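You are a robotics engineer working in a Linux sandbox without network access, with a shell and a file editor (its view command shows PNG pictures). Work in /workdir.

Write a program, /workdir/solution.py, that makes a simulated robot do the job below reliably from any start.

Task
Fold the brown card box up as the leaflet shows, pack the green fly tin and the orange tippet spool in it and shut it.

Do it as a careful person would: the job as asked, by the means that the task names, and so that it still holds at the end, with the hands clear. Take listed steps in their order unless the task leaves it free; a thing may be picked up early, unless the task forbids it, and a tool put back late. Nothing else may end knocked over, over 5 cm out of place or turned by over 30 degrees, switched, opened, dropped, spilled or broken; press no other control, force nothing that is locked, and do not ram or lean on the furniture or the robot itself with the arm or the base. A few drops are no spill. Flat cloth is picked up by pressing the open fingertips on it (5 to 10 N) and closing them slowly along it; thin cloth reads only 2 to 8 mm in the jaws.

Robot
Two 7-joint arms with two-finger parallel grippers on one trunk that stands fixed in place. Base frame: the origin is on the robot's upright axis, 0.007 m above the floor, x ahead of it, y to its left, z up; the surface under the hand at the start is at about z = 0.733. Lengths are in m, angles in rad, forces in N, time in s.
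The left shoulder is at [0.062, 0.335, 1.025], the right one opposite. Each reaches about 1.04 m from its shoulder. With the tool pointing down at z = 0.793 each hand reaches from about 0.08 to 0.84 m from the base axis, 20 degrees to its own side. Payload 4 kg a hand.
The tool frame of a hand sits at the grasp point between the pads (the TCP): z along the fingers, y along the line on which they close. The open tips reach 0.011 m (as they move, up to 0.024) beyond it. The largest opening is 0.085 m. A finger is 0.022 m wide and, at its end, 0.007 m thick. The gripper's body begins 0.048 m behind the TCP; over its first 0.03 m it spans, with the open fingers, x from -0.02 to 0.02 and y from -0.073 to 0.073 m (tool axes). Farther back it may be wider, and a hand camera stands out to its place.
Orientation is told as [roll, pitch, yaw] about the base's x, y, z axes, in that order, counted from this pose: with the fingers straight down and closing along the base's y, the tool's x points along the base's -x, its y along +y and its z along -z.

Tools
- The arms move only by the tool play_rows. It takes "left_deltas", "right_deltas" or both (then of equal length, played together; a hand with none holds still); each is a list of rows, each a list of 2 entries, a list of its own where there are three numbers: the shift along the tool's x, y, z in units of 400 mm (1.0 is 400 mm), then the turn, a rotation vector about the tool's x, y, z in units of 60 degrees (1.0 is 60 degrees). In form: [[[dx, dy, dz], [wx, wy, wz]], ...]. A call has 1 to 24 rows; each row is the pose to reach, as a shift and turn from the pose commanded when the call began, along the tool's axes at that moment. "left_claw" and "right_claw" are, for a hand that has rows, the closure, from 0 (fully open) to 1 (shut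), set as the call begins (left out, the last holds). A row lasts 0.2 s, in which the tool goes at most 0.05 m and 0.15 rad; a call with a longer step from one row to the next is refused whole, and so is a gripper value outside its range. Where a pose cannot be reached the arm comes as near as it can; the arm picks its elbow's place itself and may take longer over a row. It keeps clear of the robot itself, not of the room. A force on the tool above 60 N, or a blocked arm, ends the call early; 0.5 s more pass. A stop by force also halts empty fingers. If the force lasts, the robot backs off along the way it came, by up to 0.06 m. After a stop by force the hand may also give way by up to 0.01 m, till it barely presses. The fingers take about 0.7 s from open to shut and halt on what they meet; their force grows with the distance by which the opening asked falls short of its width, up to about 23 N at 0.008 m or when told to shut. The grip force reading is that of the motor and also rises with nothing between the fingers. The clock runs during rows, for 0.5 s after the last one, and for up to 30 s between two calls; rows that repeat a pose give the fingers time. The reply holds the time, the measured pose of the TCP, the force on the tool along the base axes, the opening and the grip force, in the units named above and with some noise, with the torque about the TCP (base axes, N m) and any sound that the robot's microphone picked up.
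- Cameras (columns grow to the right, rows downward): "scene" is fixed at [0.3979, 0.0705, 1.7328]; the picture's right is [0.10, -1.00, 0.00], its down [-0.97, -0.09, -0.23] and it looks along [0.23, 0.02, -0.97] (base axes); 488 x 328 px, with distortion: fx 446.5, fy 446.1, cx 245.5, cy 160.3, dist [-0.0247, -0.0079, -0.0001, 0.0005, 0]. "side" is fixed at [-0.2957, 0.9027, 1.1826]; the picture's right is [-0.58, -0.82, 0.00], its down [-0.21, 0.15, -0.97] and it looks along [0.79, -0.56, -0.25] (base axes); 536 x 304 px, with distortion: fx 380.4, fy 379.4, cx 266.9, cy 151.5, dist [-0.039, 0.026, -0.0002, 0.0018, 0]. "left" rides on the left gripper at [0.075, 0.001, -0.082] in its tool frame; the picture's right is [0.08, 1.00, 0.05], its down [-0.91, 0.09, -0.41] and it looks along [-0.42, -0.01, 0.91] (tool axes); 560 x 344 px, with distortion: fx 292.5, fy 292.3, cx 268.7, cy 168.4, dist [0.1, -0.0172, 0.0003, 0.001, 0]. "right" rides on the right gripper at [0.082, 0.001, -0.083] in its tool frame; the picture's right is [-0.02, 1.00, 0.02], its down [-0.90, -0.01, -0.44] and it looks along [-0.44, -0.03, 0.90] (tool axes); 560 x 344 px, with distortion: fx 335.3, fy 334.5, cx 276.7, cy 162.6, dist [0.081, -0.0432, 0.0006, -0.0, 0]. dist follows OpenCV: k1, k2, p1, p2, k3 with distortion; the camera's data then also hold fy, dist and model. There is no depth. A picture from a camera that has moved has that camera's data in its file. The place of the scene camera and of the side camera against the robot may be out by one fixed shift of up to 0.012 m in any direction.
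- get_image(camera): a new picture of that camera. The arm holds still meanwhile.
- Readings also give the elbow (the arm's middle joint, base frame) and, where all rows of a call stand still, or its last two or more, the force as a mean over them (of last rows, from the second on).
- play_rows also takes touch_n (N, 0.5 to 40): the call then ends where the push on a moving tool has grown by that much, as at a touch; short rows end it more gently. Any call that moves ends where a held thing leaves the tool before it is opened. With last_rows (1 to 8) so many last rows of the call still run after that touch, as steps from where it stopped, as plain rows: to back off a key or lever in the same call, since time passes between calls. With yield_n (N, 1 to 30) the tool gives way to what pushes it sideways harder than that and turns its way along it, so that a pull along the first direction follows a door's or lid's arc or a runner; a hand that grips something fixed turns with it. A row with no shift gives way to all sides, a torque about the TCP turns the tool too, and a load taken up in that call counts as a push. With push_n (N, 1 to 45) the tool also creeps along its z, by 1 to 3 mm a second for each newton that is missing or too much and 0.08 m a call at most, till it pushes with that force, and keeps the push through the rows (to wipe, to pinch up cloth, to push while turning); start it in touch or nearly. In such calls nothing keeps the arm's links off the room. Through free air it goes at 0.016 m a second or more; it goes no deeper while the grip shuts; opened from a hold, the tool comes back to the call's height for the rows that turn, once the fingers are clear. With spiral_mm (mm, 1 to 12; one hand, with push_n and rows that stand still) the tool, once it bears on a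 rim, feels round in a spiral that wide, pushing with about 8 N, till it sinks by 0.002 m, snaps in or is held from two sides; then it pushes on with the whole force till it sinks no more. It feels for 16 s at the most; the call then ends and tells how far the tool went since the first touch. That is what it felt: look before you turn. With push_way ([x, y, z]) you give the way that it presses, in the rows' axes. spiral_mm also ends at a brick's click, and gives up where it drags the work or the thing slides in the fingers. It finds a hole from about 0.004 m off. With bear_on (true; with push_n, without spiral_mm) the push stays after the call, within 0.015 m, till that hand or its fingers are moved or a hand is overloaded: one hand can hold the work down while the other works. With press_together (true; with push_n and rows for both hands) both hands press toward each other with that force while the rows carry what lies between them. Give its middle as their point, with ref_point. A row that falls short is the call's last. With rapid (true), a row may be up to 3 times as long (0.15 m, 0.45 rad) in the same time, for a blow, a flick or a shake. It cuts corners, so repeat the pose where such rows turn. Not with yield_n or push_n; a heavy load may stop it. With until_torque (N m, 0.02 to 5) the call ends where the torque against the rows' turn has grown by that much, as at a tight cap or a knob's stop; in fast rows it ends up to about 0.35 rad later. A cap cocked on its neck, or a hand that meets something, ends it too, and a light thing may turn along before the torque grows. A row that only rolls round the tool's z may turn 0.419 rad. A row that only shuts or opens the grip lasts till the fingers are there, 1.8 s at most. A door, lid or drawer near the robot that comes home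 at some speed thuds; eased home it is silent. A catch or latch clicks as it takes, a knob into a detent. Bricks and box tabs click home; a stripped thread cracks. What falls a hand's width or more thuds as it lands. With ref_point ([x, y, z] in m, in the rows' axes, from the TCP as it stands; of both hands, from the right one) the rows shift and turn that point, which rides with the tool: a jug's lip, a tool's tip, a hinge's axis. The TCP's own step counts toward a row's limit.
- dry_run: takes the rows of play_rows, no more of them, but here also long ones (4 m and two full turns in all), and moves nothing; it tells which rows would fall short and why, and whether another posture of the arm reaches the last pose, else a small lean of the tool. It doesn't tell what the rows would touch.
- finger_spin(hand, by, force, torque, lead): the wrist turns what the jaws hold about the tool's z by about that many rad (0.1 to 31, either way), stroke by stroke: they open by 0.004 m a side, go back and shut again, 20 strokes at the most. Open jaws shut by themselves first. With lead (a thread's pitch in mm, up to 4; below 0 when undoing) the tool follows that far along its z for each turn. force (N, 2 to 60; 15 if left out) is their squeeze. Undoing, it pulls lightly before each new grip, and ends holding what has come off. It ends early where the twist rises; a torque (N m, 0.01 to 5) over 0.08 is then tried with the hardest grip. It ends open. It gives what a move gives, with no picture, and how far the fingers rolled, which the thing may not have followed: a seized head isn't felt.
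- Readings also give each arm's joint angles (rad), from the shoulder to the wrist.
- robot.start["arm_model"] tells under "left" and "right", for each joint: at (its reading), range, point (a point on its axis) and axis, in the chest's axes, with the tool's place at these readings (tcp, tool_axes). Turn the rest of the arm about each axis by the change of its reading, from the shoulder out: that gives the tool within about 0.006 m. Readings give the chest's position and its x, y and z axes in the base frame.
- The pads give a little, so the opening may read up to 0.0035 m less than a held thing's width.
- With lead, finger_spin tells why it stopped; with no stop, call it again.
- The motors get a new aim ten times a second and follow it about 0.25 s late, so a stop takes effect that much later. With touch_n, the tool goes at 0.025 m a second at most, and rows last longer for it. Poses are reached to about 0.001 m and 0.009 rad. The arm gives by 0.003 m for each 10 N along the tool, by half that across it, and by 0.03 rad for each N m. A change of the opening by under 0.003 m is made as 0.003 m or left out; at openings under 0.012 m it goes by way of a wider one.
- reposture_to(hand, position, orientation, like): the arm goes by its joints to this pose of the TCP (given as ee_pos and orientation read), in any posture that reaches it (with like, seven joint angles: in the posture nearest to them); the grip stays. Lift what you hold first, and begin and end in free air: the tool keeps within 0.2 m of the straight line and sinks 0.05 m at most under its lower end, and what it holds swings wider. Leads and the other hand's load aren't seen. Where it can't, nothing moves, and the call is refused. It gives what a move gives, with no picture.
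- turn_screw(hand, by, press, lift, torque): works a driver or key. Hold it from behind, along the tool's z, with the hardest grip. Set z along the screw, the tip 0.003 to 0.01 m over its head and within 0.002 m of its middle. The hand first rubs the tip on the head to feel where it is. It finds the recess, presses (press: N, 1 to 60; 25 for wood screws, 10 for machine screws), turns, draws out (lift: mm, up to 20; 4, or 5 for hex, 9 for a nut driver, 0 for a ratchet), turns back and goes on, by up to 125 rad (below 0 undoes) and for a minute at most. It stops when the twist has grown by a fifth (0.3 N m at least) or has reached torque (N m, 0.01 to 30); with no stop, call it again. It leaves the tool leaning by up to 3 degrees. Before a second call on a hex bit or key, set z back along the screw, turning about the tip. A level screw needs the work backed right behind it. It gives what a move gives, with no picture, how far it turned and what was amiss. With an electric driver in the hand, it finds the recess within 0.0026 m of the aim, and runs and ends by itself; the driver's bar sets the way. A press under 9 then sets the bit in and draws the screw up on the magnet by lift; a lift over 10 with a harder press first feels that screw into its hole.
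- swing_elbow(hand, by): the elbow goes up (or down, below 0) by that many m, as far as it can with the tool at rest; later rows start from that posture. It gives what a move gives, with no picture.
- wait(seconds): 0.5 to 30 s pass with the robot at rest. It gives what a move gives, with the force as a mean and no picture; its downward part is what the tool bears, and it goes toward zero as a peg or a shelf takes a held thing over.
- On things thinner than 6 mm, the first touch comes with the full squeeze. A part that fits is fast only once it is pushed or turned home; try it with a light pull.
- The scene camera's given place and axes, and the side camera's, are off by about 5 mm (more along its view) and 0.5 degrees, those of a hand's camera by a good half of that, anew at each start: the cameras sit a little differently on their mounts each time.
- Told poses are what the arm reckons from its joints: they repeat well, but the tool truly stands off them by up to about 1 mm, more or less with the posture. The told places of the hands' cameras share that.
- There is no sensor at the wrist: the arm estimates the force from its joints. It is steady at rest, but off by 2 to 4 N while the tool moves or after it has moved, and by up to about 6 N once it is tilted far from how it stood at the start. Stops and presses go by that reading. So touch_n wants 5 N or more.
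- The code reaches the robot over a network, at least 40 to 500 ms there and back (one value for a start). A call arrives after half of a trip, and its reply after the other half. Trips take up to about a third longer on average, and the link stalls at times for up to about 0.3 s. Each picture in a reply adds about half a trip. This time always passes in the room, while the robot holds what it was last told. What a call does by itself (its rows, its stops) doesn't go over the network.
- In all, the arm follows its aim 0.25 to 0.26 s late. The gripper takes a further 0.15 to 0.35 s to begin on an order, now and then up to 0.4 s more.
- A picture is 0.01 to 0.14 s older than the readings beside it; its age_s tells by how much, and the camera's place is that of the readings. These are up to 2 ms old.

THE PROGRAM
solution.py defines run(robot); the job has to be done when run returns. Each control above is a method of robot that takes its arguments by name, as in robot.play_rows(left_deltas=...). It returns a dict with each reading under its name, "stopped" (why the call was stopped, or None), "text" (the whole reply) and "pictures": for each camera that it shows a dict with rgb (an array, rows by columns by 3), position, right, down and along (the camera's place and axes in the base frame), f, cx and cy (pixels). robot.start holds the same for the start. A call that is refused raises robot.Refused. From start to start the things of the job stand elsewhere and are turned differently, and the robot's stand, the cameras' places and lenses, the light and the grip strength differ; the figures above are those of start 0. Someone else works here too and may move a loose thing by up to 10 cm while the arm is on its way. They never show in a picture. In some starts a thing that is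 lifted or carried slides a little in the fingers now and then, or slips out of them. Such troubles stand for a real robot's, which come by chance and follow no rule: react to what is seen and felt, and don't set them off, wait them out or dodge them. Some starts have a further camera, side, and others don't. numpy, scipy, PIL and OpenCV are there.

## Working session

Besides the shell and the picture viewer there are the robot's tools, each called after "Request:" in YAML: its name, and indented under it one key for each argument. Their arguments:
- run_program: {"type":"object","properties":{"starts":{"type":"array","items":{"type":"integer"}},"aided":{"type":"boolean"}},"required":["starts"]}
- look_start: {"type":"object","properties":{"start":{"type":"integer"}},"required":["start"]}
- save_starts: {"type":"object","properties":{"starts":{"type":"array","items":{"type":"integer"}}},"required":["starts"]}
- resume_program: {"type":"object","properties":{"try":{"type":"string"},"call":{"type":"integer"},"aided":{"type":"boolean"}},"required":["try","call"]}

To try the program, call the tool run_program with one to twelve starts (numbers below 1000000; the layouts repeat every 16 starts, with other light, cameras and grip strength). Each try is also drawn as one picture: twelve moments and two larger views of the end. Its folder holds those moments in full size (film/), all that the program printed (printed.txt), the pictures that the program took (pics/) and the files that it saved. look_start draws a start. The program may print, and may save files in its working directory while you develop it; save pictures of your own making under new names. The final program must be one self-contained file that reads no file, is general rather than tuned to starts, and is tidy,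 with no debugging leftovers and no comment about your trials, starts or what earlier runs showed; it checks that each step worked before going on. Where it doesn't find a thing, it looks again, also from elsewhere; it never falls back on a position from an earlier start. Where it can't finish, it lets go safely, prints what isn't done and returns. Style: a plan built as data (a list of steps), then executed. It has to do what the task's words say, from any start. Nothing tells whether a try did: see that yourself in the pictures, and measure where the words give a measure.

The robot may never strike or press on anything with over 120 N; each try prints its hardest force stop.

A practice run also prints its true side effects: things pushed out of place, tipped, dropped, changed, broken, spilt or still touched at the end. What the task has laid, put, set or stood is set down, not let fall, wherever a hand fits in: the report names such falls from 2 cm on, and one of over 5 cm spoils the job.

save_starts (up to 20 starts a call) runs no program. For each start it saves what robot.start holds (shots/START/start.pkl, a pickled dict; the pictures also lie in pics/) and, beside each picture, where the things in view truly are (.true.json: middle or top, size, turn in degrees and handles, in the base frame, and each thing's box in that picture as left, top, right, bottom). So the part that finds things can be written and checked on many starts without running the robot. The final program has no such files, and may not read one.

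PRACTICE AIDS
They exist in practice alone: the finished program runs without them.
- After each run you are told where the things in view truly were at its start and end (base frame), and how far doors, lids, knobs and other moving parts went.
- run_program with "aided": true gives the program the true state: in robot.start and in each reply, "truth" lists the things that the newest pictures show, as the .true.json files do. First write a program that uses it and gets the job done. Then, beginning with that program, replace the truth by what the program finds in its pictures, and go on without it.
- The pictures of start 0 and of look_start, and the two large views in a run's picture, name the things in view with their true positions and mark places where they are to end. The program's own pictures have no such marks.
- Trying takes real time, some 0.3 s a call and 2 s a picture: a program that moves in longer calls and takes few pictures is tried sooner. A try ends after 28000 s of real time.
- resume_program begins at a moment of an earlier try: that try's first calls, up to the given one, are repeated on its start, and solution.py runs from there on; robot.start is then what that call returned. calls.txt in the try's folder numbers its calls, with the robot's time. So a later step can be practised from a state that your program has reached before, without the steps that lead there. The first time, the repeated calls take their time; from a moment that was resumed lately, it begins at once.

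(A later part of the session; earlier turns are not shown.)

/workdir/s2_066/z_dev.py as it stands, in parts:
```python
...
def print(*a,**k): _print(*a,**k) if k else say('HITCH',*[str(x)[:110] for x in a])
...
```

Request:
run_program:
  starts: [720015,64,65,66,67,68,69,70]

```text
start 720015: the program ran to its end; ended at 686 s after 369 calls; force stops 0; side effects: none; picture: runs/066_start720015/film.png
truly, at the start (base frame, m): brown card box middle [0.599, -0.155, 0.746], turned 128.0 degrees; green fly tin middle [0.783, 0.121, 0.752], turned -67.0 degrees; brown card box inside top [0.598, -0.156, 0.747], turned 128.0 degrees; orange tippet spool middle [0.7, -0.493, 0.753], turned -88.0 degrees; brown card box left lid wing middle [0.524, -0.352, 0.746], turned to 0.0 degrees (shut 90.0, open 0.0); brown card box lid middle [0.46, -0.266, 0.746], turned to -0.0 degrees (shut 90.0, open 0.0); brown card box left back ear middle [0.603, -0.305, 0.746], turned to 0.0 degrees (shut 90.0, open 0.0); brown card box lid flap middle [0.396, -0.317, 0.746], turned to 0.0 degrees (shut 90.0, open 0.0); brown card box back wall middle [0.528, -0.212, 0.746], turned to -0.0 degrees (shut 90.0, open 0.0); brown card box left side middle [0.674, -0.249, 0.746], turned to -0.0 degrees (shut 90.0, open 0.0); brown card box right lid wing middle [0.391, -0.184, 0.746], turned to 0.0 degrees (shut 90.0, open 0.0); brown card box right back ear middle [0.455, -0.118, 0.746], turned to 0.0 degrees (shut 90.0, open 0.0); brown card box left front ear middle [0.744, -0.193, 0.746], turned to -0.0 degrees (shut 90.0, open 0.0); brown card box right side middle [0.525, -0.062, 0.746], turned to 0.0 degrees (shut 90.0, open 0.0); brown card box front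 wall middle [0.671, -0.098, 0.746], turned to -0.0 degrees (shut 90.0, open 0.0); brown card box wall top middle [0.696, -0.079, 0.746], turned to -0.0 degrees (shut 90.0, open 0.0)
truly, at the end (base frame, m): brown card box middle [0.604, 0.034, 0.746], turned 175.0 degrees; green fly tin middle [0.65, 0.026, 0.755], turned -94.0 degrees; brown card box inside top [0.604, 0.032, 0.747], turned 175.0 degrees; orange tippet spool middle [0.576, 0.033, 0.756], turned -88.0 degrees; brown card box wall top middle [0.609, 0.095, 0.801], turned to 90.0 degrees (shut 90.0, open 0.0); brown card box front wall middle [0.609, 0.098, 0.773], turned to 89.5 degrees (shut 90.0, open 0.0); brown card box lid flap middle [0.608, 0.086, 0.779], turned to 88.0 degrees (shut 90.0, open 0.0); brown card box back wall middle [0.598, -0.031, 0.773], turned to 87.7 degrees (shut 90.0, open 0.0); brown card box inner wall middle [0.608, 0.091, 0.774], turned to 89.3 degrees (shut 90.0, open 0.0); brown card box left front ear middle [0.671, 0.089, 0.773], turned to 89.6 degrees (shut 90.0, open 0.0); brown card box right front ear middle [0.547, 0.1, 0.773], turned to 89.6 degrees (shut 90.0, open 0.0); brown card box right back ear middle [0.537, -0.022, 0.773], turned to 89.5 degrees (shut 90.0, open 0.0); brown card box left back ear middle [0.661, -0.032, 0.773], turned to 89.5 degrees (shut 90.0, open 0.0); brown card box lid middle [0.603, 0.027, 0.801], turned to 91.7 degrees (shut 90.0, open 0.0); brown card box left lid wing middle [0.688, 0.023, 0.781], turned to 95.3 degrees (shut 90.0, open 0.0); brown card box right lid wing middle [0.518, 0.037, 0.781], turned to 92.5 degrees (shut 90.0, open 0.0)
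truly, parts that move: brown card box left lid wing turns from 90 (shut) to 0 (open) degrees: 0 at the start, 0 to 164.5 on the way, 95.3 at the end; brown card box lid turns from 90 (shut) to 0 (open) degrees: -0 at the start, -0.1 to 91.7 on the way, 91.7 at the end; brown card box left back ear turns from 90 (shut) to 0 (open) degrees: 0 at the start, -31.1 to 149.1 on the way, 89.5 at the end; brown card box lid flap turns from 90 (shut) to 0 (open) degrees: 0 at the start, 0 to 112.8 on the way, 88 at the end; brown card box back wall turns from 90 (shut) to 0 (open) degrees: -0 at the start, -0.1 to 90.5 on the way, 87.7 at the end; brown card box left side turns from 90 (shut) to 0 (open) degrees: -0 at the start, -0 to 147.7 on the way, 90 at the end; brown card box right lid wing turns from 90 (shut) to 0 (open) degrees: 0 at the start, 0 to 161.4 on the way, 92.5 at the end; brown card box right back ear turns from 90 (shut) to 0 (open) degrees: 0 at the start, -26.9 to 152.6 on the way, 89.5 at the end
The box is folded, packed and shut.

start 64: the program ran to its end; ended at 720 s after 365 calls; force stops 0; side effects: none; picture: runs/066_start64/film.png
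truly, at the start (base frame, m): brown card box middle [0.609, 0.14, 0.734], turned -155.0 degrees; green fly tin middle [0.649, 0.463, 0.741], turned 33.0 degrees; brown card box inside top [0.61, 0.138, 0.736], turned -155.0 degrees; orange tippet spool middle [0.712, -0.156, 0.741], turned -63.0 degrees; brown card box inner wall middle [0.543, 0.278, 0.734], turned to -0.0 degrees (shut 90.0, open 0.0); brown card box wall top middle [0.556, 0.251, 0.734], turned to -0.0 degrees (shut 90.0, open 0.0); brown card box front wall middle [0.569, 0.223, 0.734], turned to -0.0 degrees (shut 90.0, open 0.0); brown card box left front ear middle [0.678, 0.272, 0.734], turned to -0.0 degrees (shut 90.0, open 0.0); brown card box right front ear middle [0.463, 0.17, 0.734], turned to -0.0 degrees (shut 90.0, open 0.0); brown card box left side middle [0.716, 0.191, 0.734], turned to -0.0 degrees (shut 90.0, open 0.0); brown card box right side middle [0.501, 0.089, 0.734], turned to -0.0 degrees (shut 90.0, open 0.0); brown card box back wall middle [0.648, 0.057, 0.734], turned to -0.0 degrees (shut 90.0, open 0.0); brown card box left back ear middle [0.755, 0.11, 0.734], turned to 0.0 degrees (shut 90.0, open 0.0); brown card box right back ear middle [0.54, 0.007, 0.734], turned to 0.0 degrees (shut 90.0, open 0.0)
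truly, at the end (base frame, m): brown card box middle [0.601, -0.003, 0.734], turned -179.0 degrees; green fly tin middle [0.65, -0.007, 0.744], turned 92.0 degrees; brown card box inside top [0.601, -0.005, 0.736], turned -179.0 degrees; orange tippet spool middle [0.574, -0.007, 0.744], turned -63.0 degrees; brown card box wall top middle [0.6, 0.058, 0.789], turned to 91.3 degrees (shut 90.0, open 0.0); brown card box lid flap middle [0.6, 0.049, 0.768], turned to 88.4 degrees (shut 90.0, open 0.0); brown card box front wall middle [0.6, 0.061, 0.762], turned to 89.5 degrees (shut 90.0, open 0.0); brown card box back wall middle [0.602, -0.069, 0.762], turned to 87.6 degrees (shut 90.0, open 0.0); brown card box inner wall middle [0.6, 0.054, 0.762], turned to 87.9 degrees (shut 90.0, open 0.0); brown card box left front ear middle [0.662, 0.058, 0.762], turned to 89.6 degrees (shut 90.0, open 0.0); brown card box left back ear middle [0.664, -0.063, 0.762], turned to 89.5 degrees (shut 90.0, open 0.0); brown card box right front ear middle [0.537, 0.056, 0.762], turned to 89.6 degrees (shut 90.0, open 0.0); brown card box lid middle [0.601, -0.011, 0.79], turned to 91.2 degrees (shut 90.0, open 0.0); brown card box right back ear middle [0.539, -0.065, 0.762], turned to 89.5 degrees (shut 90.0, open 0.0); brown card box left lid wing middle [0.686, -0.006, 0.77], turned to 94.1 degrees (shut 90.0, open 0.0); brown card box right lid wing middle [0.515, -0.009, 0.77], turned to 93.9 degrees (shut 90.0, open 0.0)
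truly, parts that move: brown card box inner wall turns from 90 (shut) to 0 (open) degrees: -0 at the start, -0 to 109.4 on the way, 87.9 at the end; brown card box wall top turns from 90 (shut) to 0 (open) degrees: -0 at the start, -0.1 to 98.3 on the way, 91.3 at the end; brown card box front wall turns from 90 (shut) to 0 (open) degrees: -0 at the start, -0 to 91.8 on the way, 89.5 at the end; brown card box left front ear turns from 90 (shut) to 0 (open) degrees: -0 at the start, -27.9 to 150.7 on the way, 89.6 at the end; brown card box right front ear turns from 90 (shut) to 0 (open) degrees: -0 at the start, -18.6 to 151.4 on the way, 89.6 at the end; brown card box left side turns from 90 (shut) to 0 (open) degrees: -0 at the start, -0 to 146.7 on the way, 90.1 at the end; brown card box right side turns from 90 (shut) to 0 (open) degrees: -0 at the start, -0 to 142.9 on the way, 89.5 at the end; brown card box back wall turns from 90 (shut) to 0 (open) degrees: -0 at the start, -0.1 to 90.5 on the way, 87.6 at the end
The box is folded, packed and shut.

start 65: the program ran to its end; ended at 657 s after 343 calls; force stops 0; side effects: none; picture: runs/066_start65/film.png
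truly, at the start (base frame, m): brown card box middle [0.538, 0.149, 0.746], turned 5.0 degrees; green fly tin middle [0.669, 0.453, 0.753], turned -81.0 degrees; brown card box inside top [0.538, 0.15, 0.747], turned 5.0 degrees; orange tippet spool middle [0.671, -0.252, 0.752], turned -86.0 degrees; brown card box inner wall middle [0.55, -0.004, 0.746], turned to 0.0 degrees (shut 90.0, open 0.0); brown card box left front ear middle [0.426, 0.049, 0.746], turned to -0.0 degrees (shut 90.0, open 0.0); brown card box wall top middle [0.548, 0.026, 0.746], turned to -0.0 degrees (shut 90.0, open 0.0); brown card box front wall middle [0.545, 0.057, 0.746], turned to -0.0 degrees (shut 90.0, open 0.0); brown card box left side middle [0.419, 0.139, 0.746], turned to -0.0 degrees (shut 90.0, open 0.0); brown card box left lid wing middle [0.416, 0.321, 0.746], turned to 0.0 degrees (shut 90.0, open 0.0); brown card box lid middle [0.524, 0.326, 0.746], turned to -0.0 degrees (shut 90.0, open 0.0); brown card box left back ear middle [0.412, 0.229, 0.746], turned to 0.0 degrees (shut 90.0, open 0.0); brown card box back wall middle [0.53, 0.24, 0.746], turned to -0.0 degrees (shut 90.0, open 0.0); brown card box lid flap middle [0.517, 0.408, 0.746], turned to -0.0 degrees (shut 90.0, open 0.0); brown card box right front ear middle [0.664, 0.068, 0.746], turned to -0.0 degrees (shut 90.0, open 0.0); brown card box right lid wing middle [0.63, 0.338, 0.746], turned to 0.0 degrees (shut 90.0, open 0.0)
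truly, at the end (base frame, m): brown card box middle [0.498, 0.12, 0.746], turned 2.0 degrees; green fly tin middle [0.546, 0.127, 0.756], turned -89.0 degrees; brown card box inside top [0.498, 0.122, 0.747], turned 2.0 degrees; orange tippet spool middle [0.471, 0.125, 0.755], turned -85.0 degrees; brown card box wall top middle [0.501, 0.059, 0.801], turned to 88.9 degrees (shut 90.0, open 0.0); brown card box front wall middle [0.501, 0.056, 0.774], turned to 89.5 degrees (shut 90.0, open 0.0); brown card box back wall middle [0.496, 0.185, 0.774], turned to 87.7 degrees (shut 90.0, open 0.0); brown card box lid flap middle [0.5, 0.067, 0.779], turned to 87.9 degrees (shut 90.0, open 0.0); brown card box inner wall middle [0.501, 0.063, 0.774], turned to 90.3 degrees (shut 90.0, open 0.0); brown card box left front ear middle [0.439, 0.057, 0.774], turned to 89.6 degrees (shut 90.0, open 0.0); brown card box right front ear middle [0.563, 0.062, 0.774], turned to 89.6 degrees (shut 90.0, open 0.0); brown card box left back ear middle [0.434, 0.179, 0.774], turned to 89.5 degrees (shut 90.0, open 0.0); brown card box right back ear middle [0.558, 0.183, 0.774], turned to 89.5 degrees (shut 90.0, open 0.0); brown card box lid middle [0.498, 0.127, 0.801], turned to 91.8 degrees (shut 90.0, open 0.0); brown card box left lid wing middle [0.413, 0.121, 0.781], turned to 94.5 degrees (shut 90.0, open 0.0); brown card box right lid wing middle [0.584, 0.127, 0.781], turned to 94.3 degrees (shut 90.0, open 0.0)
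truly, parts that move: brown card box inner wall turns from 90 (shut) to 0 (open) degrees: 0 at the start, 0 to 109.3 on the way, 90.3 at the end; brown card box left front ear turns from 90 (shut) to 0 (open) degrees: -0 at the start, -32.1 to 151.4 on the way, 89.6 at the end; brown card box wall top turns from 90 (shut) to 0 (open) degrees: -0 at the start, -0 to 97.4 on the way, 88.9 at the end; brown card box front wall turns from 90 (shut) to 0 (open) degrees: -0 at the start, -0 to 92 on the way, 89.5 at the end; brown card box left side turns from 90 (shut) to 0 (open) degrees: -0 at the start, -0.1 to 147.8 on the way, 90 at the end; brown card box left lid wing turns from 90 (shut) to 0 (open) degrees: 0 at the start, -0.1 to 161 on the way, 94.5 at the end; brown card box lid turns from 90 (shut) to 0 (open) degrees: -0 at the start, -0.1 to 91.8 on the way, 91.8 at the end; brown card box left back ear turns from 90 (shut) to 0 (open) degrees: 0 at the start, -32.1 to 152.2 on the way, 89.5 at the end
The box is folded, packed and shut.

start 66: the program ran to its end; ended at 685 s after 367 calls; force stops 0; side effects: none; picture: runs/066_start66/film.png
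truly, at the start (base frame, m): brown card box middle [0.537, 0.127, 0.742], turned 147.0 degrees; green fly tin middle [0.634, 0.462, 0.749], turned -20.0 degrees; brown card box inside top [0.536, 0.126, 0.744], turned 147.0 degrees; orange tippet spool middle [0.595, -0.199, 0.749], turned -118.0 degrees; brown card box left lid wing middle [0.529, -0.083, 0.742], turned to 0.0 degrees (shut 90.0, open 0.0); brown card box lid flap middle [0.396, -0.091, 0.742], turned to -0.0 degrees (shut 90.0, open 0.0); brown card box lid middle [0.441, -0.023, 0.742], turned to -0.0 degrees (shut 90.0, open 0.0); brown card box left back ear middle [0.588, -0.013, 0.742], turned to 0.0 degrees (shut 90.0, open 0.0); brown card box back wall middle [0.488, 0.05, 0.742], turned to -0.0 degrees (shut 90.0, open 0.0); brown card box right front ear middle [0.486, 0.267, 0.742], turned to -0.0 degrees (shut 90.0, open 0.0); brown card box inner wall middle [0.62, 0.256, 0.742], turned to -0.0 degrees (shut 90.0, open 0.0); brown card box wall top middle [0.604, 0.23, 0.742], turned to -0.0 degrees (shut 90.0, open 0.0); brown card box left side middle [0.637, 0.062, 0.742], turned to -0.0 degrees (shut 90.0, open 0.0); brown card box front wall middle [0.587, 0.204, 0.742], turned to -0.0 degrees (shut 90.0, open 0.0); brown card box right lid wing middle [0.349, 0.033, 0.742], turned to 0.0 degrees (shut 90.0, open 0.0); brown card box right side middle [0.437, 0.192, 0.742], turned to -0.0 degrees (shut 90.0, open 0.0)
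truly, at the end (base frame, m): brown card box middle [0.497, 0.151, 0.742], turned 177.0 degrees; green fly tin middle [0.541, 0.144, 0.752], turned -92.0 degrees; brown card box inside top [0.496, 0.149, 0.744], turned 177.0 degrees; orange tippet spool middle [0.469, 0.148, 0.752], turned -118.0 degrees; brown card box wall top middle [0.5, 0.212, 0.797], turned to 94.0 degrees (shut 90.0, open 0.0); brown card box front wall middle [0.5, 0.215, 0.77], turned to 89.5 degrees (shut 90.0, open 0.0); brown card box lid flap middle [0.499, 0.203, 0.775], turned to 87.9 degrees (shut 90.0, open 0.0); brown card box back wall middle [0.493, 0.086, 0.77], turned to 87.7 degrees (shut 90.0, open 0.0); brown card box inner wall middle [0.499, 0.208, 0.77], turned to 85.2 degrees (shut 90.0, open 0.0); brown card box right front ear middle [0.437, 0.215, 0.77], turned to 89.6 degrees (shut 90.0, open 0.0); brown card box left front ear middle [0.562, 0.209, 0.77], turned to 89.6 degrees (shut 90.0, open 0.0); brown card box left back ear middle [0.556, 0.087, 0.77], turned to 89.5 degrees (shut 90.0, open 0.0); brown card box right back ear middle [0.431, 0.093, 0.77], turned to 89.5 degrees (shut 90.0, open 0.0); brown card box lid middle [0.496, 0.144, 0.798], turned to 91.8 degrees (shut 90.0, open 0.0); brown card box left lid wing middle [0.581, 0.143, 0.778], turned to 96.5 degrees (shut 90.0, open 0.0); brown card box right lid wing middle [0.412, 0.151, 0.778], turned to 96.0 degrees (shut 90.0, open 0.0)
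truly, parts that move: brown card box left lid wing turns from 90 (shut) to 0 (open) degrees: 0 at the start, 0 to 166.2 on the way, 96.5 at the end; brown card box lid flap turns from 90 (shut) to 0 (open) degrees: -0 at the start, -0 to 115 on the way, 87.9 at the end; brown card box lid turns from 90 (shut) to 0 (open) degrees: -0 at the start, -0.1 to 91.8 on the way, 91.8 at the end; brown card box left back ear turns from 90 (shut) to 0 (open) degrees: 0 at the start, -27.9 to 149.8 on the way, 89.5 at the end; brown card box back wall turns from 90 (shut) to 0 (open) degrees: -0 at the start, -0.1 to 90.5 on the way, 87.7 at the end; brown card box right front ear turns from 90 (shut) to 0 (open) degrees: -0 at the start, -29.2 to 154.1 on the way, 89.6 at the end; brown card box inner wall turns from 90 (shut) to 0 (open) degrees: -0 at the start, -2.4 to 108.9 on the way, 85.2 at the end; brown card box wall top turns from 90 (shut) to 0 (open) degrees: -0 at the start, -0.1 to 97.2 on the way, 94 at the end
The box is folded, packed and shut.

start 67: the program ran to its end; ended at 640 s after 344 calls; force stops 0; side effects: none; picture: runs/066_start67/film.png
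truly, at the start (base frame, m): brown card box middle [0.632, -0.01, 0.738], turned 174.0 degrees; green fly tin middle [0.731, 0.26, 0.744], turned 143.0 degrees; brown card box inside top [0.632, -0.011, 0.74], turned 174.0 degrees; orange tippet spool middle [0.691, -0.388, 0.745], turned -111.0 degrees; brown card box right front ear middle [0.523, 0.092, 0.738], turned to -0.0 degrees (shut 90.0, open 0.0); brown card box right lid wing middle [0.507, -0.179, 0.738], turned to 0.0 degrees (shut 90.0, open 0.0); brown card box inner wall middle [0.648, 0.143, 0.738], turned to -0.0 degrees (shut 90.0, open 0.0); brown card box wall top middle [0.645, 0.112, 0.738], turned to -0.0 degrees (shut 90.0, open 0.0); brown card box lid flap middle [0.605, -0.268, 0.738], turned to -0.0 degrees (shut 90.0, open 0.0); brown card box lid middle [0.614, -0.187, 0.738], turned to -0.0 degrees (shut 90.0, open 0.0); brown card box front wall middle [0.642, 0.082, 0.738], turned to -0.0 degrees (shut 90.0, open 0.0); brown card box right back ear middle [0.504, -0.087, 0.738], turned to 0.0 degrees (shut 90.0, open 0.0); brown card box right side middle [0.514, 0.003, 0.738], turned to -0.0 degrees (shut 90.0, open 0.0); brown card box back wall middle [0.623, -0.101, 0.738], turned to -0.0 degrees (shut 90.0, open 0.0); brown card box left lid wing middle [0.72, -0.201, 0.738], turned to 0.0 degrees (shut 90.0, open 0.0); brown card box left front ear middle [0.76, 0.068, 0.738], turned to -0.0 degrees (shut 90.0, open 0.0)
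truly, at the end (base frame, m): brown card box middle [0.586, 0.004, 0.738], turned 177.0 degrees; green fly tin middle [0.631, -0.002, 0.747], turned 88.0 degrees; brown card box inside top [0.586, 0.002, 0.74], turned 177.0 degrees; orange tippet spool middle [0.559, 0.002, 0.748], turned -112.0 degrees; brown card box wall top middle [0.589, 0.065, 0.793], turned to 89.8 degrees (shut 90.0, open 0.0); brown card box lid flap middle [0.588, 0.057, 0.772], turned to 88.3 degrees (shut 90.0, open 0.0); brown card box front wall middle [0.589, 0.068, 0.766], turned to 89.5 degrees (shut 90.0, open 0.0); brown card box back wall middle [0.583, -0.061, 0.766], turned to 87.6 degrees (shut 90.0, open 0.0); brown card box inner wall middle [0.589, 0.061, 0.766], turned to 89.4 degrees (shut 90.0, open 0.0); brown card box right front ear middle [0.527, 0.068, 0.766], turned to 89.6 degrees (shut 90.0, open 0.0); brown card box left front ear middle [0.651, 0.062, 0.766], turned to 89.6 degrees (shut 90.0, open 0.0); brown card box left back ear middle [0.645, -0.06, 0.766], turned to 89.5 degrees (shut 90.0, open 0.0); brown card box lid middle [0.586, -0.003, 0.794], turned to 91.4 degrees (shut 90.0, open 0.0); brown card box right back ear middle [0.521, -0.054, 0.766], turned to 89.5 degrees (shut 90.0, open 0.0); brown card box left lid wing middle [0.671, -0.004, 0.774], turned to 95.2 degrees (shut 90.0, open 0.0); brown card box right lid wing middle [0.5, 0.004, 0.774], turned to 92.8 degrees (shut 90.0, open 0.0)
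truly, parts that move: brown card box right front ear turns from 90 (shut) to 0 (open) degrees: -0 at the start, -27.9 to 154.1 on the way, 89.6 at the end; brown card box right lid wing turns from 90 (shut) to 0 (open) degrees: 0 at the start, 0 to 162 on the way, 92.8 at the end; brown card box inner wall turns from 90 (shut) to 0 (open) degrees: -0 at the start, -0 to 109.1 on the way, 89.4 at the end; brown card box wall top turns from 90 (shut) to 0 (open) degrees: -0 at the start, -1.9 to 97.1 on the way, 89.8 at the end; brown card box lid flap turns from 90 (shut) to 0 (open) degrees: -0 at the start, -0 to 113.8 on the way, 88.3 at the end; brown card box lid turns from 90 (shut) to 0 (open) degrees: -0 at the start, -0.1 to 91.4 on the way, 91.4 at the end; brown card box front wall turns from 90 (shut) to 0 (open) degrees: -0 at the start, -0 to 91.6 on the way, 89.5 at the end; brown card box right back ear turns from 90 (shut) to 0 (open) degrees: 0 at the start, -27.9 to 152 on the way, 89.5 at the end
The box is folded, packed and shut.

start 68: the program ran to its end; ended at 625 s after 341 calls; force stops 0; side effects: none; picture: runs/066_start68/film.png
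truly, at the start (base frame, m): brown card box middle [0.522, 0.113, 0.74], turned 176.0 degrees; green fly tin middle [0.516, 0.496, 0.747], turned -11.0 degrees; brown card box inside top [0.522, 0.111, 0.742], turned 176.0 degrees; orange tippet spool middle [0.675, -0.141, 0.746], turned -40.0 degrees; brown card box lid middle [0.51, -0.065, 0.74], turned to -0.0 degrees (shut 90.0, open 0.0); brown card box lid flap middle [0.504, -0.146, 0.74], turned to -0.0 degrees (shut 90.0, open 0.0); brown card box left lid wing middle [0.616, -0.075, 0.74], turned to 0.0 degrees (shut 90.0, open 0.0); brown card box back wall middle [0.516, 0.022, 0.74], turned to -0.0 degrees (shut 90.0, open 0.0); brown card box right lid wing middle [0.403, -0.06, 0.74], turned to 0.0 degrees (shut 90.0, open 0.0); brown card box inner wall middle [0.532, 0.266, 0.74], turned to -0.0 degrees (shut 90.0, open 0.0); brown card box left back ear middle [0.634, 0.015, 0.74], turned to 0.0 degrees (shut 90.0, open 0.0); brown card box wall top middle [0.53, 0.235, 0.74], turned to -0.0 degrees (shut 90.0, open 0.0); brown card box front wall middle [0.528, 0.205, 0.74], turned to -0.0 degrees (shut 90.0, open 0.0); brown card box right front ear middle [0.409, 0.211, 0.74], turned to -0.0 degrees (shut 90.0, open 0.0); brown card box right back ear middle [0.397, 0.031, 0.74], turned to 0.0 degrees (shut 90.0, open 0.0); brown card box left side middle [0.641, 0.105, 0.74], turned to -0.0 degrees (shut 90.0, open 0.0)
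truly, at the end (base frame, m): brown card box middle [0.502, 0.142, 0.74], turned -179.0 degrees; green fly tin middle [0.546, 0.139, 0.75], turned -88.0 degrees; brown card box inside top [0.502, 0.14, 0.742], turned -179.0 degrees; orange tippet spool middle [0.476, 0.137, 0.749], turned -41.0 degrees; brown card box wall top middle [0.501, 0.203, 0.795], turned to 94.0 degrees (shut 90.0, open 0.0); brown card box front wall middle [0.501, 0.206, 0.768], turned to 89.5 degrees (shut 90.0, open 0.0); brown card box lid flap middle [0.501, 0.194, 0.774], turned to 88.1 degrees (shut 90.0, open 0.0); brown card box back wall middle [0.504, 0.076, 0.768], turned to 87.7 degrees (shut 90.0, open 0.0); brown card box inner wall middle [0.501, 0.199, 0.768], turned to 85.2 degrees (shut 90.0, open 0.0); brown card box right front ear middle [0.438, 0.201, 0.768], turned to 89.6 degrees (shut 90.0, open 0.0); brown card box left front ear middle [0.563, 0.204, 0.768], turned to 89.6 degrees (shut 90.0, open 0.0); brown card box left back ear middle [0.566, 0.082, 0.768], turned to 89.5 degrees (shut 90.0, open 0.0); brown card box lid middle [0.502, 0.134, 0.796], turned to 91.6 degrees (shut 90.0, open 0.0); brown card box right back ear middle [0.442, 0.079, 0.768], turned to 89.5 degrees (shut 90.0, open 0.0); brown card box left lid wing middle [0.588, 0.14, 0.776], turned to 94.2 degrees (shut 90.0, open 0.0); brown card box right lid wing middle [0.417, 0.136, 0.776], turned to 94.1 degrees (shut 90.0, open 0.0)
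truly, parts that move: brown card box lid turns from 90 (shut) to 0 (open) degrees: -0 at the start, -0.1 to 91.6 on the way, 91.6 at the end; brown card box lid flap turns from 90 (shut) to 0 (open) degrees: -0 at the start, -0 to 114.8 on the way, 88.1 at the end; brown card box left lid wing turns from 90 (shut) to 0 (open) degrees: 0 at the start, 0 to 162.5 on the way, 94.2 at the end; brown card box back wall turns from 90 (shut) to 0 (open) degrees: -0 at the start, -0.1 to 90.5 on the way, 87.7 at the end; brown card box right lid wing turns from 90 (shut) to 0 (open) degrees: 0 at the start, 0 to 161.3 on the way, 94.1 at the end; brown card box inner wall turns from 90 (shut) to 0 (open) degrees: -0 at the start, -1.7 to 109.1 on the way, 85.2 at the end; brown card box left back ear turns from 90 (shut) to 0 (open) degrees: 0 at the start, -27.9 to 149.4 on the way, 89.5 at the end; brown card box wall top turns from 90 (shut) to 0 (open) degrees: -0 at the start, -0.1 to 97.3 on the way, 94 at the end
The box is folded, packed and shut.

start 69: the program ran to its end; ended at 702 s after 384 calls; force stops 0; side effects: none; picture: runs/066_start69/film.png
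truly, at the start (base frame, m): brown card box middle [0.547, -0.087, 0.748], turned 157.0 degrees; green fly tin middle [0.64, 0.276, 0.754], turned 83.0 degrees; brown card box inside top [0.547, -0.089, 0.749], turned 157.0 degrees; orange tippet spool middle [0.57, -0.399, 0.754], turned -111.0 degrees; brown card box right front ear middle [0.472, 0.042, 0.748], turned to -0.0 degrees (shut 90.0, open 0.0); brown card box inner wall middle [0.607, 0.054, 0.748], turned to -0.0 degrees (shut 90.0, open 0.0); brown card box wall top middle [0.595, 0.026, 0.748], turned to -0.0 degrees (shut 90.0, open 0.0); brown card box lid middle [0.478, -0.252, 0.748], turned to -0.0 degrees (shut 90.0, open 0.0); brown card box front wall middle [0.583, -0.003, 0.748], turned to -0.0 degrees (shut 90.0, open 0.0); brown card box left lid wing middle [0.576, -0.296, 0.748], turned to 0.0 degrees (shut 90.0, open 0.0); brown card box lid flap middle [0.447, -0.327, 0.748], turned to -0.0 degrees (shut 90.0, open 0.0); brown card box back wall middle [0.512, -0.172, 0.748], turned to -0.0 degrees (shut 90.0, open 0.0); brown card box left back ear middle [0.622, -0.216, 0.748], turned to 0.0 degrees (shut 90.0, open 0.0); brown card box right side middle [0.437, -0.041, 0.748], turned to -0.0 degrees (shut 90.0, open 0.0); brown card box right lid wing middle [0.378, -0.213, 0.748], turned to 0.0 degrees (shut 90.0, open 0.0); brown card box right back ear middle [0.403, -0.124, 0.748], turned to 0.0 degrees (shut 90.0, open 0.0)
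truly, at the end (base frame, m): brown card box middle [0.503, 0.037, 0.748], turned 179.0 degrees; green fly tin middle [0.546, 0.032, 0.757], turned 90.0 degrees; brown card box inside top [0.503, 0.036, 0.749], turned 179.0 degrees; orange tippet spool middle [0.476, 0.035, 0.757], turned -69.0 degrees; brown card box wall top middle [0.504, 0.098, 0.803], turned to 91.8 degrees (shut 90.0, open 0.0); brown card box front wall middle [0.504, 0.102, 0.776], turned to 89.5 degrees (shut 90.0, open 0.0); brown card box lid flap middle [0.503, 0.09, 0.78], turned to 87.5 degrees (shut 90.0, open 0.0); brown card box back wall middle [0.502, -0.028, 0.776], turned to 87.7 degrees (shut 90.0, open 0.0); brown card box inner wall middle [0.503, 0.094, 0.776], turned to 87.5 degrees (shut 90.0, open 0.0); brown card box right front ear middle [0.441, 0.099, 0.776], turned to 89.6 degrees (shut 90.0, open 0.0); brown card box left front ear middle [0.566, 0.097, 0.776], turned to 89.6 degrees (shut 90.0, open 0.0); brown card box right back ear middle [0.44, -0.023, 0.776], turned to 89.5 degrees (shut 90.0, open 0.0); brown card box left back ear middle [0.564, -0.025, 0.776], turned to 89.5 degrees (shut 90.0, open 0.0); brown card box lid middle [0.503, 0.03, 0.803], turned to 92.2 degrees (shut 90.0, open 0.0); brown card box right lid wing middle [0.417, 0.034, 0.783], turned to 94.1 degrees (shut 90.0, open 0.0); brown card box left lid wing middle [0.589, 0.032, 0.783], turned to 93.0 degrees (shut 90.0, open 0.0)
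truly, parts that move: brown card box right front ear turns from 90 (shut) to 0 (open) degrees: -0 at the start, -26.2 to 153.4 on the way, 89.6 at the end; brown card box inner wall turns from 90 (shut) to 0 (open) degrees: -0 at the start, -0 to 109.1 on the way, 87.5 at the end; brown card box wall top turns from 90 (shut) to 0 (open) degrees: -0 at the start, -1.3 to 97.1 on the way, 91.8 at the end; brown card box lid turns from 90 (shut) to 0 (open) degrees: -0 at the start, -0.1 to 92.2 on the way, 92.2 at the end; brown card box front wall turns from 90 (shut) to 0 (open) degrees: -0 at the start, -0 to 91.8 on the way, 89.5 at the end; brown card box left lid wing turns from 90 (shut) to 0 (open) degrees: 0 at the start, 0 to 163.2 on the way, 93 at the end; brown card box lid flap turns from 90 (shut) to 0 (open) degrees: -0 at the start, -0 to 112.1 on the way, 87.5 at the end; brown card box back wall turns from 90 (shut) to 0 (open) degrees: -0 at the start, -0.1 to 90.5 on the way, 87.7 at the end
spool packed: the spool is not in the fingers
The box is folded, packed and shut.

start 70: the program ran to its end; ended at 669 s after 358 calls; force stops 0; side effects: none; picture: runs/066_start70/film.png
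truly, at the start (base frame, m): brown card box middle [0.586, 0.143, 0.74], turned -167.0 degrees; green fly tin middle [0.667, 0.491, 0.747], turned -61.0 degrees; brown card box inside top [0.586, 0.141, 0.741], turned -167.0 degrees; orange tippet spool middle [0.727, -0.221, 0.746], turned -76.0 degrees; brown card box inner wall middle [0.551, 0.292, 0.74], turned to -0.0 degrees (shut 90.0, open 0.0); brown card box wall top middle [0.558, 0.262, 0.74], turned to -0.0 degrees (shut 90.0, open 0.0); brown card box front wall middle [0.565, 0.232, 0.74], turned to -0.0 degrees (shut 90.0, open 0.0); brown card box right front ear middle [0.45, 0.203, 0.74], turned to -0.0 degrees (shut 90.0, open 0.0); brown card box left front ear middle [0.681, 0.257, 0.74], turned to -0.0 degrees (shut 90.0, open 0.0); brown card box right lid wing middle [0.523, -0.058, 0.74], turned to 0.0 degrees (shut 90.0, open 0.0); brown card box right side middle [0.47, 0.116, 0.74], turned to -0.0 degrees (shut 90.0, open 0.0); brown card box lid flap middle [0.645, -0.111, 0.74], turned to -0.0 degrees (shut 90.0, open 0.0); brown card box left side middle [0.702, 0.17, 0.74], turned to -0.0 degrees (shut 90.0, open 0.0); brown card box lid middle [0.626, -0.031, 0.74], turned to -0.0 degrees (shut 90.0, open 0.0); brown card box right back ear middle [0.49, 0.028, 0.74], turned to 0.0 degrees (shut 90.0, open 0.0); brown card box back wall middle [0.607, 0.053, 0.74], turned to -0.0 degrees (shut 90.0, open 0.0)
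truly, at the end (base frame, m): brown card box middle [0.552, 0.053, 0.74], turned 180.0 degrees; green fly tin middle [0.598, 0.052, 0.75], turned -89.0 degrees; brown card box inside top [0.552, 0.052, 0.741], turned 180.0 degrees; orange tippet spool middle [0.526, 0.051, 0.749], turned -77.0 degrees; brown card box wall top middle [0.553, 0.115, 0.795], turned to 93.2 degrees (shut 90.0, open 0.0); brown card box front wall middle [0.553, 0.118, 0.768], turned to 89.5 degrees (shut 90.0, open 0.0); brown card box lid flap middle [0.553, 0.106, 0.774], turned to 88.2 degrees (shut 90.0, open 0.0); brown card box back wall middle [0.552, -0.012, 0.768], turned to 87.7 degrees (shut 90.0, open 0.0); brown card box inner wall middle [0.553, 0.111, 0.768], turned to 86.1 degrees (shut 90.0, open 0.0); brown card box right front ear middle [0.49, 0.114, 0.768], turned to 89.6 degrees (shut 90.0, open 0.0); brown card box left front ear middle [0.615, 0.114, 0.768], turned to 89.6 degrees (shut 90.0, open 0.0); brown card box left back ear middle [0.615, -0.007, 0.768], turned to 89.5 degrees (shut 90.0, open 0.0); brown card box lid middle [0.552, 0.046, 0.796], turned to 91.5 degrees (shut 90.0, open 0.0); brown card box right back ear middle [0.49, -0.007, 0.768], turned to 89.5 degrees (shut 90.0, open 0.0); brown card box left lid wing middle [0.638, 0.049, 0.776], turned to 94.0 degrees (shut 90.0, open 0.0); brown card box right lid wing middle [0.466, 0.05, 0.776], turned to 91.5 degrees (shut 90.0, open 0.0)
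truly, parts that move: brown card box inner wall turns from 90 (shut) to 0 (open) degrees: -0 at the start, -0 to 109.4 on the way, 86.1 at the end; brown card box wall top turns from 90 (shut) to 0 (open) degrees: -0 at the start, -0.5 to 97.2 on the way, 93.2 at the end; brown card box front wall turns from 90 (shut) to 0 (open) degrees: -0 at the start, -0 to 91.7 on the way, 89.5 at the end; brown card box right front ear turns from 90 (shut) to 0 (open) degrees: -0 at the start, -34.6 to 153.6 on the way, 89.6 at the end; brown card box left front ear turns from 90 (shut) to 0 (open) degrees: -0 at the start, -27.6 to 151.4 on the way, 89.6 at the end; brown card box right lid wing turns from 90 (shut) to 0 (open) degrees: 0 at the start, 0 to 162.2 on the way, 91.5 at the end; brown card box right side turns from 90 (shut) to 0 (open) degrees: -0 at the start, -0 to 148.5 on the way, 90 at the end; brown card box lid flap turns from 90 (shut) to 0 (open) degrees: -0 at the start, -0 to 113.2 on the way, 88.2 at the end
The box is folded, packed and shut.
```

```bash
cd /workdir && cmp solution.py final_066.py && wc solution.py && ls runs | tail -12 && cat runs/066_start69/printed.txt && ls runs/066_start69/pics | grep -v json | tail -60
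```

```text
 1524  9135 75961 solution.py
065_start4
065_start8
066_start64
066_start65
066_start66
066_start67
066_start68
066_start69
066_start70
066_start720015
m1
m2
spool packed: the spool is not in the fingers
The box is folded, packed and shut.
000_left.png
000_right.png
000_scene.png
000_side.png
005_scene.png
007_left.png
008_right.png
011_left.png
012_right.png
014_left.png
015_right.png
029_left.png
030_right.png
064_left.png
065_right.png
099_left.png
100_right.png
116_left.png
117_right.png
132_left.png
133_right.png
148_left.png
149_right.png
164_left.png
165_right.png
194_left.png
195_right.png
232_left.png
233_right.png
254_left.png
255_right.png
276_left.png
277_right.png
299_left.png
300_right.png
319_left.png
320_right.png
338_left.png
339_right.png
343_left.png
354_left.png
355_right.png
357_left.png
364_left.png
365_right.png
367_left.png
370_right.png
376_left.png
377_right.png
379_left.png
381_left.png
383_left.png
387_scene.png
390_right.png
402_left.png
403_right.png
405_left.png
430_left.png
431_right.png
```

```bash
cd /workdir; ls s2 2>/dev/null; cat F; cat S
```

```text
a_geom.py
b_arms.py
c_box.py
d_see.py
e_table.py
f_hands.py
g_job.py
h_plan.py
z_dev.py
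#!/bin/bash
# final build (no dev part)
cd /workdir; cat s2/[a-y]_*.py > solution.py; python3 -m py_compile solution.py; python3 lint.py solution.py -u; awk 'length>120{print FILENAME": "FNR": "length}' s2/[a-y]_*.py
#!/bin/bash
# summary of run number $1
for d in /workdir/runs/$1_*; do echo "-- $(basename $d): $(awk '/^==/{s=$2} /HITCH|FAIL|CRASH|!!|real|DONE|Error/{printf "[%s] %s; ", s, substr($0,1,100)}' $d/log.txt | tr -s ' ')"; echo "   looks/step: $(awk '/^==/{s=$2} /^   seen/{c[s]++} END{for(k in c) if(c[k]>1) printf "%s:%s ",k,c[k]}' $d/log.txt)"; done
```

```bash
cd /workdir && sed -n 355,392p runs/066_start69/calls.txt | cut -c1-220; python3 - <<'E'
from PIL import Image
d='runs/066_start69/pics/'
n=['354_left','357_left','364_left','367_left','370_right','376_left','379_left','381_left','383_left']
ims=[Image.open(d+x+'.png').convert('RGB') for x in n]
w=max(i.width for i in ims);h=max(i.height for i in ims)
M=Image.new('RGB',(3*w,3*h))
for k,i in enumerate(ims): M.paste(i,((k%3)*w,(k//3)*h))
M.save('/tmp/m69.png');print(M.size)
E
```

```text
355 651.3 s play_rows
356 654.0 s play_rows
357 654.1 s get_image
358 654.4 s get_image
359 656.0 s play_rows
360 656.1 s get_image
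361 661.3 s play_rows
362 663.6 s play_rows
363 664.8 s play_rows
364 666.1 s play_rows
365 667.4 s play_rows
366 668.4 s play_rows
367 669.7 s play_rows
368 671.8 s play_rows
369 673.0 s play_rows
370 674.0 s play_rows
371 675.1 s play_rows
372 676.2 s play_rows
373 677.3 s play_rows
374 678.4 s play_rows
375 679.5 s play_rows
376 680.6 s play_rows
377 682.3 s play_rows
378 685.0 s play_rows
379 693.6 s wait
380 695.7 s play_rows
381 697.6 s play_rows
382 700.9 s play_rows
383 701.0 s get_image
384 701.3 s get_image
(1680, 1032)
```

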